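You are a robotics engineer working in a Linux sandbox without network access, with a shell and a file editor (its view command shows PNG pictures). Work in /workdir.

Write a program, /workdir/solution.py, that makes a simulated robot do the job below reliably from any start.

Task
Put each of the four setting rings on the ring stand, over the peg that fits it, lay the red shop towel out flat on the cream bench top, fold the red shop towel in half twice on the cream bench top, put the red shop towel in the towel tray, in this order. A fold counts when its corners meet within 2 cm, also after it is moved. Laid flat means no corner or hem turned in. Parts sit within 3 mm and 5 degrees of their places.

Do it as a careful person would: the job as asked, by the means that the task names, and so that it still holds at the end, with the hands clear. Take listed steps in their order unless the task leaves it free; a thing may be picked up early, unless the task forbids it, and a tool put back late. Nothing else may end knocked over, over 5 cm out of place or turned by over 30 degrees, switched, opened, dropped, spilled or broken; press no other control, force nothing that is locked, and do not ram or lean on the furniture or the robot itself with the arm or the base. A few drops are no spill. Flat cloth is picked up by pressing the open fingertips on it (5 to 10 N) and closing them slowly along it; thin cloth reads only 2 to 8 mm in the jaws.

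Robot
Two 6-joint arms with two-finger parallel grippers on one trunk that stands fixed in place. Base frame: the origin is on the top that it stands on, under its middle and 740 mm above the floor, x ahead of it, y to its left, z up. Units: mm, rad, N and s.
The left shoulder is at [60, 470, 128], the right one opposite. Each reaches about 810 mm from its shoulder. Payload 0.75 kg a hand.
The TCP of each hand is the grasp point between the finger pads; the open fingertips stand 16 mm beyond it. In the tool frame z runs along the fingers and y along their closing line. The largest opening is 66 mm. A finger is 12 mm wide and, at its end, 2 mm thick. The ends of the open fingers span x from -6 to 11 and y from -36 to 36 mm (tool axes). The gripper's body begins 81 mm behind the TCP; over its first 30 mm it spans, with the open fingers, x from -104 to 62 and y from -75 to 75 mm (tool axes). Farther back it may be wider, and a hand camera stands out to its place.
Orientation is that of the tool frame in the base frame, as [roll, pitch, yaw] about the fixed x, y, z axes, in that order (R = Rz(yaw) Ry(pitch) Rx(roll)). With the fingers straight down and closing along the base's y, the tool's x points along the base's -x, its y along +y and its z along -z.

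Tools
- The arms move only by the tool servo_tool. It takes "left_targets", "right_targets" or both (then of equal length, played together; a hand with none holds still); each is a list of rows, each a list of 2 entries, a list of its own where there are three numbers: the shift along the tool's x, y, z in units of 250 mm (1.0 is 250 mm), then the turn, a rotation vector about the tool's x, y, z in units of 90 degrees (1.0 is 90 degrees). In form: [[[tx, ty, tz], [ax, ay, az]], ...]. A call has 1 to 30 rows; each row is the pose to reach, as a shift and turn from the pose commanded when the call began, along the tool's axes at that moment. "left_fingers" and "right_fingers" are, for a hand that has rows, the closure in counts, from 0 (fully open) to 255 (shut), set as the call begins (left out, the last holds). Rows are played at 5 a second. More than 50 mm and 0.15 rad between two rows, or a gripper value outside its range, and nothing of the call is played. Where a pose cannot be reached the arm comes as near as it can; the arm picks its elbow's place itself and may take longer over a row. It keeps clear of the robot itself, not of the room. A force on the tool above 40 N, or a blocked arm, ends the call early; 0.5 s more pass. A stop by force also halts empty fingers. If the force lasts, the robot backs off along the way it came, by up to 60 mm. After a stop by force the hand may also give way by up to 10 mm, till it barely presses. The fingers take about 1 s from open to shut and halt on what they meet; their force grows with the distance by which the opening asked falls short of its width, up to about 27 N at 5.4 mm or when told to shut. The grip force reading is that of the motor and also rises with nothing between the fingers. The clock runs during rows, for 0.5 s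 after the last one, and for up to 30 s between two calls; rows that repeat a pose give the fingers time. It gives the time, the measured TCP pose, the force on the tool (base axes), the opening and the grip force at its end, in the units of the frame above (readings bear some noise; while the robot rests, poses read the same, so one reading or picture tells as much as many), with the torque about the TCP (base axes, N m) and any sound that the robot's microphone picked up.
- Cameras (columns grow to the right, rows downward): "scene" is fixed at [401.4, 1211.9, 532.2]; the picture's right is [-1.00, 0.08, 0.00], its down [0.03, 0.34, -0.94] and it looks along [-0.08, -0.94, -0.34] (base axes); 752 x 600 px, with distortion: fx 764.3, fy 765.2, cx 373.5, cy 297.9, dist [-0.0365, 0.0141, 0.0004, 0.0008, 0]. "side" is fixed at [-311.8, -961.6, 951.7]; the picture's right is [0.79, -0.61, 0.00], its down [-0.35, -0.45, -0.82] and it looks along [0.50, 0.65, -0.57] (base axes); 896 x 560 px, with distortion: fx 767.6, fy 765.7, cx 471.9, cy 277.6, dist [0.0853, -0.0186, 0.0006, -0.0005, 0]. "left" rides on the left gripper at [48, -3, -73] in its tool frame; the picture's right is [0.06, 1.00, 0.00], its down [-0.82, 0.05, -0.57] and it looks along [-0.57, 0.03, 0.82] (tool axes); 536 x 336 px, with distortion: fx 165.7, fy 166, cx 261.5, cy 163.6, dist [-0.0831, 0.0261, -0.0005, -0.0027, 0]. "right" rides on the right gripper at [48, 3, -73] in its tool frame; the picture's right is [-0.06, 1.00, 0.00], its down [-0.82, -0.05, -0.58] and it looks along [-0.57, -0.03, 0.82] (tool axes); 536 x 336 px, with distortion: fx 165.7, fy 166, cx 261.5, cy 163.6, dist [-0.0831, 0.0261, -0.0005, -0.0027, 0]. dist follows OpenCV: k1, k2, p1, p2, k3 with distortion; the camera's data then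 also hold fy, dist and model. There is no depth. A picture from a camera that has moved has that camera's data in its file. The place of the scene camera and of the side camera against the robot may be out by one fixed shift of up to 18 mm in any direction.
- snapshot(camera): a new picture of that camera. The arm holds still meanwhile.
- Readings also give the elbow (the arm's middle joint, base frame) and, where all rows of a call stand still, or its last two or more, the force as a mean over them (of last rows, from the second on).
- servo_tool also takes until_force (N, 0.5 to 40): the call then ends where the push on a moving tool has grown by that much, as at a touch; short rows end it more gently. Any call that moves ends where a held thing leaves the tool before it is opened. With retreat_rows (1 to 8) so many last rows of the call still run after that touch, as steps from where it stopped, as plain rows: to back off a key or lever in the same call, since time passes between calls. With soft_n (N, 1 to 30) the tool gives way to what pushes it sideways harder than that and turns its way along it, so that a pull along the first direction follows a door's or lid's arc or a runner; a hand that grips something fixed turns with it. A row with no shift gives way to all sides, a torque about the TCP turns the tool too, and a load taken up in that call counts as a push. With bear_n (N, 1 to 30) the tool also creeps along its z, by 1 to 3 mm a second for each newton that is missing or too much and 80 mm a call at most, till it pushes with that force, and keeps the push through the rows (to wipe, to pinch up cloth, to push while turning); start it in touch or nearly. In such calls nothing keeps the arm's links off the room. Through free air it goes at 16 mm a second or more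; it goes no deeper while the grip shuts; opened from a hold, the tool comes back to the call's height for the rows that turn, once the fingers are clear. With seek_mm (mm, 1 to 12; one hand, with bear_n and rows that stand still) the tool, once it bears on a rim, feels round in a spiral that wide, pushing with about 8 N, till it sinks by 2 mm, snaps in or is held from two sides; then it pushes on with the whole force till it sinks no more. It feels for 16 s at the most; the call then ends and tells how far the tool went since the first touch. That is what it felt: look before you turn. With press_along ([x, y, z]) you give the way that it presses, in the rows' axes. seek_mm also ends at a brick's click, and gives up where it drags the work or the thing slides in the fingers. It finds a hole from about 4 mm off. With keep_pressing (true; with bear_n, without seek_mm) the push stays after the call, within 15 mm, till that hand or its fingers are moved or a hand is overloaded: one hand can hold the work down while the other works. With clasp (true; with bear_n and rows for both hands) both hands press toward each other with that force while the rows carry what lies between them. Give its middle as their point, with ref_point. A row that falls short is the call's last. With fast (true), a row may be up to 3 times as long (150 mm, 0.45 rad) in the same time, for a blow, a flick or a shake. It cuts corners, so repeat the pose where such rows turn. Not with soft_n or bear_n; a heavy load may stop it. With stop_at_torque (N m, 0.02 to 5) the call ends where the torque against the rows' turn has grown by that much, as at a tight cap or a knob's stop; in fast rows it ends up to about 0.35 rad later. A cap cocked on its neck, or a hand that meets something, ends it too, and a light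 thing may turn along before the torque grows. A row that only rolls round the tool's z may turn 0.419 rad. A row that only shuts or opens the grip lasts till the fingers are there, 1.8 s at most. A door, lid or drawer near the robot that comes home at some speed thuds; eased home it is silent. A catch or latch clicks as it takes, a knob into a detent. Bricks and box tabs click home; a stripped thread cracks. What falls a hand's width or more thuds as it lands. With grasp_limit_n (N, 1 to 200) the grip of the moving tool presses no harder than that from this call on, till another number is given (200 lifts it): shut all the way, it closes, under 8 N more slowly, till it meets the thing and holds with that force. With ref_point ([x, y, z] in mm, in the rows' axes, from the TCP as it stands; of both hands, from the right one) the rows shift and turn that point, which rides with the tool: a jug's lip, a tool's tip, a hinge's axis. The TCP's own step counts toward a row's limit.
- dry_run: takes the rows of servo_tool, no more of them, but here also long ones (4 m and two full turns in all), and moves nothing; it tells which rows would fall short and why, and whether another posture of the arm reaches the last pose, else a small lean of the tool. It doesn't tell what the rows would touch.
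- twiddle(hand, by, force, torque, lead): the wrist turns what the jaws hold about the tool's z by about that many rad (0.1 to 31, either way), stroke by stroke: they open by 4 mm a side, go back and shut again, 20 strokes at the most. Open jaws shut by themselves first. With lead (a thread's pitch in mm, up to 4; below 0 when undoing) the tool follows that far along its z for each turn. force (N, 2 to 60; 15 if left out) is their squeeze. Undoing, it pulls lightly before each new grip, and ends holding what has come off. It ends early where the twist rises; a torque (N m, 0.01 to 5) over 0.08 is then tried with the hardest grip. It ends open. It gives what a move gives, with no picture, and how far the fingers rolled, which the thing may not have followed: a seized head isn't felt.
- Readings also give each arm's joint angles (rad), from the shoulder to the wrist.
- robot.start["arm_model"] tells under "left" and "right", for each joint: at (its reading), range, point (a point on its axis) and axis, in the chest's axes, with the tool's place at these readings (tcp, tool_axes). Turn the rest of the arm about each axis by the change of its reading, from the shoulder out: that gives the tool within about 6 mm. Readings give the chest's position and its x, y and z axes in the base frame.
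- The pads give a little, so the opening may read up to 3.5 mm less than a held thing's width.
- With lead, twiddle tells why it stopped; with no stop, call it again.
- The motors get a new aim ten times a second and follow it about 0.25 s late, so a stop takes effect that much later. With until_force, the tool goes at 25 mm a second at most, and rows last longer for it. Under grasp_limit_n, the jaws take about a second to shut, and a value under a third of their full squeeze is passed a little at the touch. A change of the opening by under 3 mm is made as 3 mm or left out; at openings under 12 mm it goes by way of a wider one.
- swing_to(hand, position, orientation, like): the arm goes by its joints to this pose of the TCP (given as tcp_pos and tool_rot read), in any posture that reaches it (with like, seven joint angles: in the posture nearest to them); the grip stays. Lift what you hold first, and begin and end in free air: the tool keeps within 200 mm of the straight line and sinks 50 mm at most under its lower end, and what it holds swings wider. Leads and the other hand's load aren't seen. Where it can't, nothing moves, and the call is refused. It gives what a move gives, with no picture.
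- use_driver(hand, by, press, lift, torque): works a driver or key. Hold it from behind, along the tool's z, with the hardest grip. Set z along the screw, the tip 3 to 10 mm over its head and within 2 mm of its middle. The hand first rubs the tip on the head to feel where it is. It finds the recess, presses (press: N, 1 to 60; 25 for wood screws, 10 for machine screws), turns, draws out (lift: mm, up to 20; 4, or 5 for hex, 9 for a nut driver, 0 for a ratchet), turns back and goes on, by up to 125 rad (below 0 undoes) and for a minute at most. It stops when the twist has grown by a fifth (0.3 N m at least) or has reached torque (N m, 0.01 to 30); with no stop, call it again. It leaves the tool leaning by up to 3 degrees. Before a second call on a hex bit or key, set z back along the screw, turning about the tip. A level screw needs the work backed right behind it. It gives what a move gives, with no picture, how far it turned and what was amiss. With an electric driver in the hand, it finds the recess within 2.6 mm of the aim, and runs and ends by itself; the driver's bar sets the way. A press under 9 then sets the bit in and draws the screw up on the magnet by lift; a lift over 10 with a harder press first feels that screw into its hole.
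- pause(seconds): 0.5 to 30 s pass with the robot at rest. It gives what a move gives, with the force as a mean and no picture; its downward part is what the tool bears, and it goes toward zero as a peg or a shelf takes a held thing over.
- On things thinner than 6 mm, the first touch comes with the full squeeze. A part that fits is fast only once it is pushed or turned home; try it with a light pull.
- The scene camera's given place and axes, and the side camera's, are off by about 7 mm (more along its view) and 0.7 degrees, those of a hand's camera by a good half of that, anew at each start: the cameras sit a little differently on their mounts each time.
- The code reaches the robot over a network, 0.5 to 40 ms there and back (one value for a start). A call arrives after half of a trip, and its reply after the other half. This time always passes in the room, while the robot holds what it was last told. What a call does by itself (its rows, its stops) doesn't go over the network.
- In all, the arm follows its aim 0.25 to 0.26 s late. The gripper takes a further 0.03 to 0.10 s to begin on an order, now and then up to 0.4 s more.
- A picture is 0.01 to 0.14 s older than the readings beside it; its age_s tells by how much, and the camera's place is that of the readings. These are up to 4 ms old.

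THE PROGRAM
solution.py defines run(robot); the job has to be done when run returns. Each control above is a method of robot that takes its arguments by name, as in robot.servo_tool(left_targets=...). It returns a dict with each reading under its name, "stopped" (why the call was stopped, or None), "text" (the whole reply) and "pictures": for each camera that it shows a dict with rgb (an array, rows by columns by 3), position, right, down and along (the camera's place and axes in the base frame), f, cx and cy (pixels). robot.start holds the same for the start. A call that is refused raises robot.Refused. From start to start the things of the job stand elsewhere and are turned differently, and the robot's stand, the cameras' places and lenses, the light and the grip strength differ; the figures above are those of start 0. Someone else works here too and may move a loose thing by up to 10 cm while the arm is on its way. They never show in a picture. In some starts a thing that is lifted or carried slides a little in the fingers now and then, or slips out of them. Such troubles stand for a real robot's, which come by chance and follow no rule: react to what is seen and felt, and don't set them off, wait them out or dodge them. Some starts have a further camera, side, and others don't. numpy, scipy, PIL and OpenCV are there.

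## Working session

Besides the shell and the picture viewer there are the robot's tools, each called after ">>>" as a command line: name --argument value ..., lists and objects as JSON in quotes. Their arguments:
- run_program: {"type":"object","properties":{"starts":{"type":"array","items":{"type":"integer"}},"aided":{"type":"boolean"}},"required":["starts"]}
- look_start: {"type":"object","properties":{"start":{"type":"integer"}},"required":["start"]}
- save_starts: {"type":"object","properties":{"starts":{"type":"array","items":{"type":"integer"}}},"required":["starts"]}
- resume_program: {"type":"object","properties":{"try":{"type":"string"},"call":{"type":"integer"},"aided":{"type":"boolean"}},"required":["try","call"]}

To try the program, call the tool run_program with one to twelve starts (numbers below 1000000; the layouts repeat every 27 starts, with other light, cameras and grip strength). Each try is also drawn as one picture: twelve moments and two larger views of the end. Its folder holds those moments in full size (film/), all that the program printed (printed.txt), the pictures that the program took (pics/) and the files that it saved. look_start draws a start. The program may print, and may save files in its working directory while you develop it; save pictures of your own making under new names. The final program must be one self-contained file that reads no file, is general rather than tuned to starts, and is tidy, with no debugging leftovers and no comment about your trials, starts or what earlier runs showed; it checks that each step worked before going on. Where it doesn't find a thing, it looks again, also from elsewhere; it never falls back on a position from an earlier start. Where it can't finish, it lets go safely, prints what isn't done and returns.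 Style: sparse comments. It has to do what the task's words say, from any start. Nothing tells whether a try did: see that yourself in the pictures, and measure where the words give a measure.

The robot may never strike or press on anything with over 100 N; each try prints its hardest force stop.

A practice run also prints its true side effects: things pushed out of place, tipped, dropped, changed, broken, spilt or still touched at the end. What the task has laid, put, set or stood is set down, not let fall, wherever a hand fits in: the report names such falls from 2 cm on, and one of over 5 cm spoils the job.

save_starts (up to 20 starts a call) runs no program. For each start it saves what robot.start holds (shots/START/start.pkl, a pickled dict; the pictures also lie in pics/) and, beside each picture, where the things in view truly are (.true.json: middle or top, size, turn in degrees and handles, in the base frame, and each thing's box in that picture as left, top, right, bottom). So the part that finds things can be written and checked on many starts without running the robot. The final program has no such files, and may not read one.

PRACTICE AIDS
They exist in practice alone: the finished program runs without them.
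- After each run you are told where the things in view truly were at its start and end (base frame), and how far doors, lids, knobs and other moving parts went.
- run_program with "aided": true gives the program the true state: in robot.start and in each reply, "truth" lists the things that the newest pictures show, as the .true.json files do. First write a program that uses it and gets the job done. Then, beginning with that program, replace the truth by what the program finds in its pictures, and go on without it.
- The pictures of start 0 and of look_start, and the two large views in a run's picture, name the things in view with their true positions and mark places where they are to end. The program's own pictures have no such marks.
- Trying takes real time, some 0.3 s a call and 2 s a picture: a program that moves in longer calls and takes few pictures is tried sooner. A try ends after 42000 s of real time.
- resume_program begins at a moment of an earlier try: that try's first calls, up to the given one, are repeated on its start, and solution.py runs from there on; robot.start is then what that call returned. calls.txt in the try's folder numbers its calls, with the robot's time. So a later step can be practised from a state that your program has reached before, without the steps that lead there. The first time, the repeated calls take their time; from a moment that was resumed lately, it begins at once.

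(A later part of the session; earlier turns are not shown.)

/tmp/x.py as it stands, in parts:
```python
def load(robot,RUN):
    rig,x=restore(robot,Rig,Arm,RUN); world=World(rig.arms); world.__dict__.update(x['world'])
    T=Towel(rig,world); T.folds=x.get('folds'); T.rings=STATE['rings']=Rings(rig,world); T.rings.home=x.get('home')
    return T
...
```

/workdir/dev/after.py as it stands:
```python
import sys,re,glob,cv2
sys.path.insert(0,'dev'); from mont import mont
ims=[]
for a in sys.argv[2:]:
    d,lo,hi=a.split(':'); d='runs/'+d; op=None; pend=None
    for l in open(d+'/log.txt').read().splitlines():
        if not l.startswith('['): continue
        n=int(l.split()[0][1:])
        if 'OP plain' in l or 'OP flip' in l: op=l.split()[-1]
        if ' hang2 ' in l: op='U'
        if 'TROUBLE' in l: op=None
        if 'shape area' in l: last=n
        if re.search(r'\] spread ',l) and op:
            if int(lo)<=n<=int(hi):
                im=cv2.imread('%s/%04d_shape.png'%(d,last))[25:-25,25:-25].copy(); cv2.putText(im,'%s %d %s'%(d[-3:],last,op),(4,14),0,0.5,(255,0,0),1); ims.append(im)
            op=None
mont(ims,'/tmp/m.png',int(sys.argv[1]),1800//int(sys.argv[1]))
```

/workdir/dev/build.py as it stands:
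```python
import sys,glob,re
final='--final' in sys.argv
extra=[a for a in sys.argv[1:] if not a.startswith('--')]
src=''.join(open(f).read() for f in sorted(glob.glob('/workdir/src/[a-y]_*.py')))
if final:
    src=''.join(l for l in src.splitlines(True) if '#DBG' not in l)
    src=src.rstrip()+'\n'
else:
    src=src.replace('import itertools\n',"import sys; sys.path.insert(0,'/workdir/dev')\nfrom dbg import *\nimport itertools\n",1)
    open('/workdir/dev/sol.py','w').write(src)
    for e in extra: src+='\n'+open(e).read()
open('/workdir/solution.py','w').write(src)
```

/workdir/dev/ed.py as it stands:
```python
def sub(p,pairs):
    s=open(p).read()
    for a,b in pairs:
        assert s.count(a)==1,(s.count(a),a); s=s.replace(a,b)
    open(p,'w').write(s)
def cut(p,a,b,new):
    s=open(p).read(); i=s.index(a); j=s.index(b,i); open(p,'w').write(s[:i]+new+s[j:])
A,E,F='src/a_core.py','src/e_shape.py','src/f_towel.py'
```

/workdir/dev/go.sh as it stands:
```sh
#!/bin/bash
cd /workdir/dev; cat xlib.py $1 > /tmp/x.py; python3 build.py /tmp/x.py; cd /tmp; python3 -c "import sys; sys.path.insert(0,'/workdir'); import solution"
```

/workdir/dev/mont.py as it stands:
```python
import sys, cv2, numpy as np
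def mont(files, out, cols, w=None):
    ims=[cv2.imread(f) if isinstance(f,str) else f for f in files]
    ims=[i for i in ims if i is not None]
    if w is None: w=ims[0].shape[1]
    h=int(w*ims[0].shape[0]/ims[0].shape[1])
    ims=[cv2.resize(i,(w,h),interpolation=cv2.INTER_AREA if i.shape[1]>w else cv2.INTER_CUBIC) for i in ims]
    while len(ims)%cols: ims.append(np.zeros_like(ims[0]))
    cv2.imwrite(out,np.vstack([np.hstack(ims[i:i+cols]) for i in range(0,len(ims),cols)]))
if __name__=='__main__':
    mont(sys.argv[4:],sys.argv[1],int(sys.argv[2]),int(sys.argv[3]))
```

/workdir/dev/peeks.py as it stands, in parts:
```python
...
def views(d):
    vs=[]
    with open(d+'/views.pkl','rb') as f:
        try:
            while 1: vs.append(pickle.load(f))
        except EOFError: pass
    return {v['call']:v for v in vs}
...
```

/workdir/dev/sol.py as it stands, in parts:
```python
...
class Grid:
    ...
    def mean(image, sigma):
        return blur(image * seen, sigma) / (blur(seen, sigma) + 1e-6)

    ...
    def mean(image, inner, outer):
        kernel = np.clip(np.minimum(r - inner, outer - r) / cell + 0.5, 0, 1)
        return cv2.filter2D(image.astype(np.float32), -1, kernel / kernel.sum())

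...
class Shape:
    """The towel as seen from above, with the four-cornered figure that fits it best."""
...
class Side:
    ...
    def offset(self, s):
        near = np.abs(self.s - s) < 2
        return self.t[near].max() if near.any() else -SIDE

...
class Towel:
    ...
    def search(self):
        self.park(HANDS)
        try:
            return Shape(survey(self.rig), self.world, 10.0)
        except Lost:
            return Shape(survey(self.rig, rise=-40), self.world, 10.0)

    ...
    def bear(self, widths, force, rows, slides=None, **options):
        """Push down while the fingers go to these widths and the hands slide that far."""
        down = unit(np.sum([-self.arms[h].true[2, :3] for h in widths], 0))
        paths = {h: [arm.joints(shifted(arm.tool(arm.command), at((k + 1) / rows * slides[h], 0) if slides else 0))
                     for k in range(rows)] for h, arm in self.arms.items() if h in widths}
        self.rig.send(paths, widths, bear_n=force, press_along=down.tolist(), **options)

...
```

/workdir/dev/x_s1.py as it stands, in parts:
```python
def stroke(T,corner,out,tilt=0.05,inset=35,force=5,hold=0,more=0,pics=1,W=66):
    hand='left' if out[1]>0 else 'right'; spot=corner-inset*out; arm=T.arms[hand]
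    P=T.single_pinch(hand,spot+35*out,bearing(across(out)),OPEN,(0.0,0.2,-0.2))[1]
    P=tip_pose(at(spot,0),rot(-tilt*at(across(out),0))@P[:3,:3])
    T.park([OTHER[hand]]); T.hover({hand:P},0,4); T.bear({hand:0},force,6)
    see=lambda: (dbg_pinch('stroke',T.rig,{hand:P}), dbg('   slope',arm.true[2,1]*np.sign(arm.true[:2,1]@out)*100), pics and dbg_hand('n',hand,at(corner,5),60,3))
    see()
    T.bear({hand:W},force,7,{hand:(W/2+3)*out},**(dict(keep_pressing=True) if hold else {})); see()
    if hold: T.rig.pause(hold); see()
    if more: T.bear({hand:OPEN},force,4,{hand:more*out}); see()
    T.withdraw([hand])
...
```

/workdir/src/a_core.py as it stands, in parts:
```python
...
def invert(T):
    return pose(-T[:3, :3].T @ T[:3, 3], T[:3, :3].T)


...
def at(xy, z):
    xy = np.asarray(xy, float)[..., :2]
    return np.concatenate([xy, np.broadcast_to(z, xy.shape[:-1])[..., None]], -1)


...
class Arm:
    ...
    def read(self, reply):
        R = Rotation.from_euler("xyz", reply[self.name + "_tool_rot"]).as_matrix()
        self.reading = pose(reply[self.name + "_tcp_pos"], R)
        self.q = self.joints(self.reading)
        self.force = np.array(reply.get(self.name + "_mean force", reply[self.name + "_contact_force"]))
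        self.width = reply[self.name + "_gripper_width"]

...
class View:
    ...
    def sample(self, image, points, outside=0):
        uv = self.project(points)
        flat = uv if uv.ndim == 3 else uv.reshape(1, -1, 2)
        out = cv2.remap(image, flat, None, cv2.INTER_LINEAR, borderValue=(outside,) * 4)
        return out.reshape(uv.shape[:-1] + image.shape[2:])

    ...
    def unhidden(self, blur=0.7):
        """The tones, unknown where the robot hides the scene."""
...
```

```bash
cd /workdir && sed -n 478,497p src/a_core.py; cat > dev/edges.py <<'E'
import sys,re,glob,pickle,cv2,numpy as np
sys.path.insert(0,'/workdir/dev'); from peeks import *
def mk2(d):
    v=mk(d); v.tool,v.width,v.q=d['tool'],d['width'],d['q']; v.arm=type('A',(),dict(name=d['hand'],mount=S.invert(d['tool'])@d['T']))(); return v
def states(d,lo,hi):
    V=views(d); W=type('W',(),{})(); W.__dict__.update(pickle.load(open(d+'/ck_last.pkl','rb'))['extra']['world']); op=None
    for l in open(d+'/log.txt').read().splitlines():
        if not l.startswith('['): continue
        n=int(l.split()[0][1:])
        if 'OP plain' in l or 'OP flip' in l: op=l.split()[-1]
        if 'TROUBLE' in l or ' hang2 ' in l: op=None
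        if re.search(r'\] spread ',l):
            a=float(l.split()[5])
            if op and lo<a<hi:
                ks=[k for k in V if n-9<k<=n]
                yield n,op,S.Shape([mk2(V[k]) for k in ks],W),np.array(V[ks[-1]]['truth']['red shop towel']['own_corners'])
            op=None
if __name__=='__main__':
    R=[]
    for d in sys.argv[1:]:
        for n,op,s,C in states('runs/'+d,0.76,1.1):
            for e in s.sides:
                ss=np.linspace(0.15,0.85,24)*e.length; P=np.array([e.start+k*e.along+e.offset(k)*e.out for k in ss])
                Q=S.at(P[:,None]+np.arange(-60,31)[:,None]*e.out,1.0).astype(np.float32)
                prof=[v.sample(v.unhidden(0.5),Q,np.nan) for v in s.views[-2:]]
                t=(C[:,:2]-P.mean(0))@e.out; k=np.argsort(-t)[:2]
                R.append(dict(id='%s@%d'%(d[-3:],n),op=op,area=s.area,out=e.out,t=t[k],z=C[k,2],prof=prof,eyes=[v.eye for v in s.views[-2:]],mid=P.mean(0)))
    pickle.dump(R,open('/tmp/edges.pkl','wb')); print(len(R))
E
time python3 dev/edges.py 147_start543 147_start545 147_start546 146_start415 146_start418 146_start426 146_start469 146_start442 145_start337
cat > /tmp/e2.py <<'E'
import pickle,numpy as np,warnings; warnings.simplefilter('ignore')
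R=pickle.load(open('/tmp/edges.pkl','rb')); G={}
for r in R:
    lab='flat' if r['area']>0.97 else 'under' if (r['t']<-10).all() and (r['z']<2.6).all() else 'over' if (r['t']<-10).all() else 'other'
    red=[p[...,1]+p[...,2] for p in r['prof']]; pos=[np.nanmedian(np.clip(x[:,45:]/np.nanmedian(x[:,35:50]),0,1).sum(1)) for x in red]
    sl=[(r['mid']-e[:2])@r['out']/e[2] for e in r['eyes']]
    b=np.nanmean([p[...,0] for p in r['prof']],0); m=np.nanmedian(b-np.nanmean(b[:,:10],1,keepdims=True),0)
    h=(pos[0]-pos[1])/(sl[0]-sl[1]) if abs(sl[0]-sl[1])>0.6 else np.nan
    G.setdefault(lab,[]).append((h,np.nanmean(np.abs(b[:,4:54]-b[:,0:50]))*100,np.nanmedian(b[:,65:68].mean(1)-b[:,78:88].mean(1))*100))
for k,v in G.items(): v=np.array(v); print(k,len(v),np.isfinite(v[:,0]).sum()); print(np.nanpercentile(v,[5,25,50,75,95],axis=0).T.round(1))
E
python3 /tmp/e2.py
```

```text
            chosen = t[near] if near.sum() > 100 else t[pale] if pale.any() else t
            self.bench = np.median(chosen, 0)
        return tone - self.bench

    def unhidden(self, blur=0.7):
        """The tones, unknown where the robot hides the scene."""
        tone = self.tones(blur)
        light, red, blue = np.moveaxis(self.tones(1.3), -1, 0)
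        dark = (np.abs(red) < 0.2) & (np.abs(blue) < 0.35) & ((light < -1.25) | (light < -0.6) & (blue > 0.045))
        labels = cv2.connectedComponents(dark.astype(np.uint8))[1]
        rim = np.unique(np.r_[labels[0], labels[-1], labels[:, 0], labels[:, -1]])
        tone[grow(grow(np.isin(labels, rim[rim > 0]), 6), -3)] = np.nan
        return tone

    def cover(self, points):
        """Mask of the hull of some points in the picture."""
        hull = cv2.convexHull(np.round(self.project(points)).astype(np.int32).reshape(-1, 2))
        return cv2.fillConvexPoly(np.zeros(self.rgb.shape[:2], np.uint8), hull, 1) > 0


364
other 170 109
[[  0.    1.1   1.8   2.6   4.9]
 [  1.2   1.5   1.8   2.5   4. ]
 [-27.8 -11.8  -6.6  -3.    1.6]]
over 53 5
[[  1.5   1.7   2.6   5.7   8.2]
 [  1.6   2.5   3.3   4.    6.8]
 [-44.3 -23.2  -8.2  -3.    0.3]]
flat 132 64
[[ -0.2   0.9   1.9   2.3   3.5]
 [  1.3   1.6   1.9   2.4   4.4]
 [-17.2  -8.3  -4.5  -0.6  22.7]]
under 9 1
[[  1.    1.    1.    1.    1. ]
 [  1.5   1.7   2.1   3.3   6.1]
 [-34.5  -9.9  -4.9  -0.1   3.4]]
real	0m25.180s
user	0m22.476s
sys	0m1.491s
```

```bash
cd /workdir && python3 dev/after.py 9 147_start545:360:620 147_start545:745:1125 147_start546:885:1410; python3 - <<'E'
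import pickle,numpy as np
R=pickle.load(open('/tmp/edges.pkl','rb'))
print([(r['id'],r['op'][0],'U' if (r['z']<2.6).all() else 'o',int(np.round(r['out'][0])),int(r['t'].mean())) for r in R if r['area']<.97 and (r['t']<-10).all() and (r['op']=='plain' or (r['z']<2.6).all())])
E
```

```text
[('543@773', 'p', 'U', 1, -30), ('543@922', 'p', 'o', 1, -30), ('543@970', 'p', 'o', 0, -15), ('543@1091', 'p', 'U', -1, -32), ('543@1091', 'p', 'U', 1, -35), ('543@1167', 'p', 'o', -1, -15), ('545@427', 'p', 'U', -1, -21), ('545@427', 'p', 'o', 1, -28), ('545@508', 'f', 'U', -1, -20), ('545@586', 'p', 'o', 1, -30), ('545@1025', 'p', 'o', -1, -40), ('546@1065', 'p', 'U', 1, -13), ('546@1283', 'p', 'o', -1, -19), ('546@1283', 'p', 'o', 0, -44), ('546@1385', 'p', 'U', -1, -40), ('415@186', 'p', 'U', 0, -27), ('415@274', 'p', 'o', -1, -52), ('418@434', 'p', 'U', 1, -24), ('426@521', 'p', 'o', 1, -18)]
```

View /tmp/m.png

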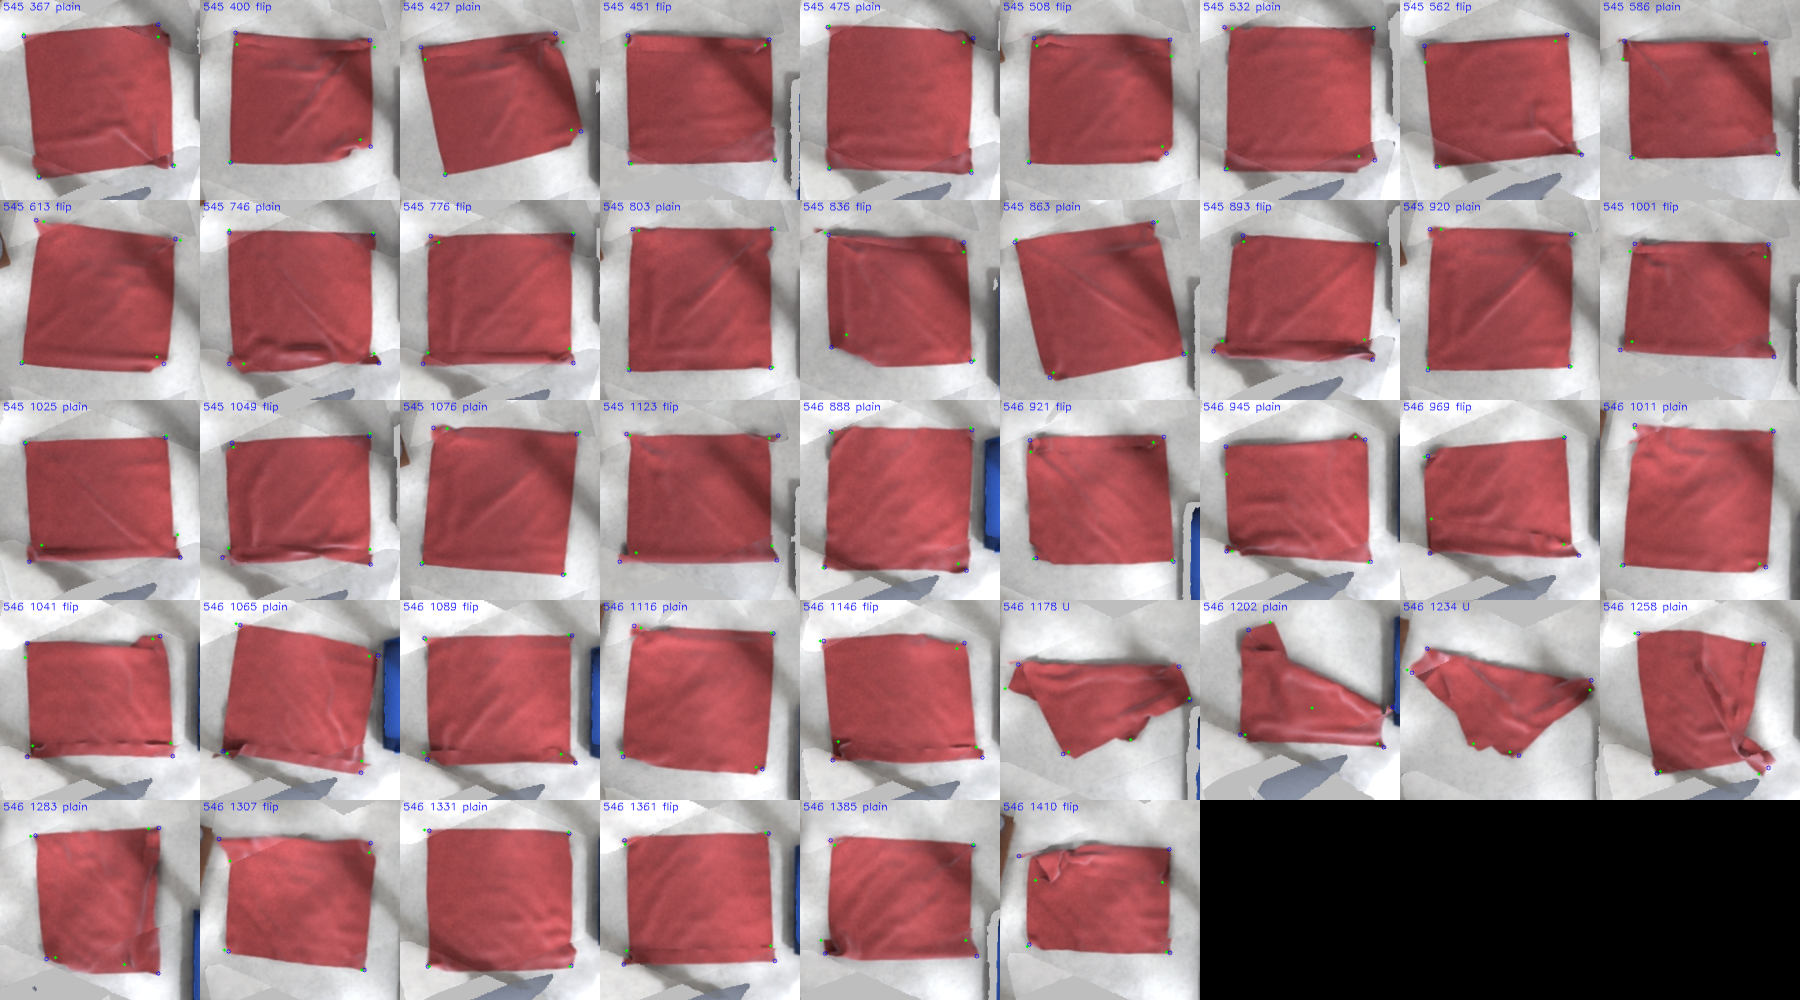

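```bash
cd /workdir && python3 - <<'E'
import sys; sys.path.insert(0,'dev')
from ed import *
sub('dev/x_s1.py',[('W=66','W=66,then=()'),("    if more:","    for w,sl in then: T.bear({hand:w},force,4,{hand:sl*out}); see()\n    if more:")])
E
bash dev/go.sh x_s1.py; cat > /tmp/queue.txt <<'E'
ck='145_start307/ck_215',k=3,ops=[dict(tilt=0.0,W=40,then=[(28,0)])]
ck='145_start307/ck_215',k=3,ops=[dict(tilt=0.0,W=40,then=[(0,0),(46,3)])]
E
```

```text
(no output)
```

>>> resume_program --try "145_start307" --call 215 --aided true

```text
start 307: the program ran to its end; ended at 369 s after 33 calls; force stops 0; side effects: none; picture: runs/150_start307/film.png
truly, at the start (base frame, mm): ring stand middle [523.0, 306.0, 21.0], turned 7.0 degrees; tiny setting ring middle [628.0, -235.0, 8.0], turned -108.0 degrees; small setting ring middle [564.0, -315.0, 8.0], turned 28.0 degrees; middle setting ring middle [498.0, -215.0, 8.0], turned 88.0 degrees; large setting ring middle [581.0, -113.0, 8.0], turned 62.0 degrees; red shop towel middle [303.0, 429.0, 20.0], its own corners [[286.0, 424.0, 1.0], [237.0, 378.0, 16.0], [253.0, 390.0, 19.0], [338.0, 532.0, 1.0]], 22% lying open; cream bench top top [335.0, 30.0, 0.0], turned -90.0 degrees; towel tray top [320.0, -320.0, 4.0], turned -90.0 degrees; towel tray middle [320.0, -320.0, 15.0], turned -90.0 degrees
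truly, at the end (base frame, mm): ring stand middle [523.0, 306.0, 21.0], turned 7.0 degrees; tiny setting ring middle [628.0, -235.0, 8.0], turned -108.0 degrees; small setting ring middle [564.0, -315.0, 8.0], turned 28.0 degrees; middle setting ring middle [498.0, -215.0, 8.0], turned 88.0 degrees; large setting ring middle [581.0, -113.0, 8.0], turned 62.0 degrees; red shop towel middle [299.0, 49.0, 1.0], its own corners [[441.0, -121.0, 1.0], [127.0, -88.0, 2.0], [157.0, 219.0, 1.0], [451.0, 178.0, 21.0]], 98% lying open; cream bench top top [335.0, 30.0, 0.0], turned -90.0 degrees; towel tray top [320.0, -320.0, 4.0], turned -90.0 degrees; towel tray middle [320.0, -320.0, 15.0], turned -90.0 degrees
```

>>> resume_program --try "145_start307" --call 215 --aided true

```text
start 307: the program ran to its end; ended at 375 s after 35 calls; force stops 0; side effects: none; picture: runs/151_start307/film.png
truly, at the start (base frame, mm): ring stand middle [523.0, 306.0, 21.0], turned 7.0 degrees; tiny setting ring middle [628.0, -235.0, 8.0], turned -108.0 degrees; small setting ring middle [564.0, -315.0, 8.0], turned 28.0 degrees; middle setting ring middle [498.0, -215.0, 8.0], turned 88.0 degrees; large setting ring middle [581.0, -113.0, 8.0], turned 62.0 degrees; red shop towel middle [303.0, 429.0, 20.0], its own corners [[286.0, 424.0, 1.0], [237.0, 378.0, 16.0], [253.0, 390.0, 19.0], [338.0, 532.0, 1.0]], 22% lying open; cream bench top top [335.0, 30.0, 0.0], turned -90.0 degrees; towel tray top [320.0, -320.0, 4.0], turned -90.0 degrees; towel tray middle [320.0, -320.0, 15.0], turned -90.0 degrees
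truly, at the end (base frame, mm): ring stand middle [523.0, 306.0, 21.0], turned 7.0 degrees; tiny setting ring middle [628.0, -235.0, 8.0], turned -108.0 degrees; small setting ring middle [564.0, -315.0, 8.0], turned 28.0 degrees; middle setting ring middle [498.0, -215.0, 8.0], turned 88.0 degrees; large setting ring middle [581.0, -113.0, 8.0], turned 62.0 degrees; red shop towel middle [305.0, 52.0, 2.0], its own corners [[446.0, -117.0, 1.0], [133.0, -83.0, 2.0], [163.0, 223.0, 1.0], [455.0, 182.0, 21.0]], 97% lying open; cream bench top top [335.0, 30.0, 0.0], turned -90.0 degrees; towel tray top [320.0, -320.0, 4.0], turned -90.0 degrees; towel tray middle [320.0, -320.0, 15.0], turned -90.0 degrees
```

```bash
cd /workdir; for d in $(ls -d runs/* | tail -2); do grep -E "RESULT st|CRASH|Error|  n " $d/log.txt | cut -c1-130; done; python3 dev/mont.py /tmp/m.png 7 250 $(ls $(ls -d runs/* | tail -2 | sed 's#$#/*_[nz].png#'))
```

```text
[232 353s]   n [[410, -149, 1], [96, -109, 2], [132, 195, 1], [423, 148, 21]]
[234 355s]   n [[436, -125, 1], [122, -93, 2], [150, 214, 1], [448, 178, 21]]
[236 357s]   n [[441, -121, 1], [127, -88, 2], [157, 220, 1], [447, 173, 21]]
[248 369s] RESULT stroked .3/1 .8/2 .5/1 B19/21 [ 1.  2. 15. -2.] area 1.00 skew -17 turn -0.02 [306, 311, 305, 289] [6, 4, 18, 5]
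[232 353s]   n [[410, -149, 1], [96, -109, 2], [132, 195, 1], [423, 148, 21]]
[234 355s]   n [[436, -125, 1], [122, -93, 2], [150, 214, 1], [447, 178, 21]]
[236 361s]   n [[446, -117, 1], [133, -83, 2], [163, 223, 1], [429, 149, 23]]
[238 363s]   n [[446, -117, 1], [133, -83, 2], [163, 223, 1], [451, 175, 24]]
[250 375s] RESULT stroked .1/1 .7/2 .5/1 B16/21 [ 1.  2. 14. -2.] area 0.99 skew -17 turn -0.01 [306, 310, 306, 287] [6, 3, 17, 4]
```

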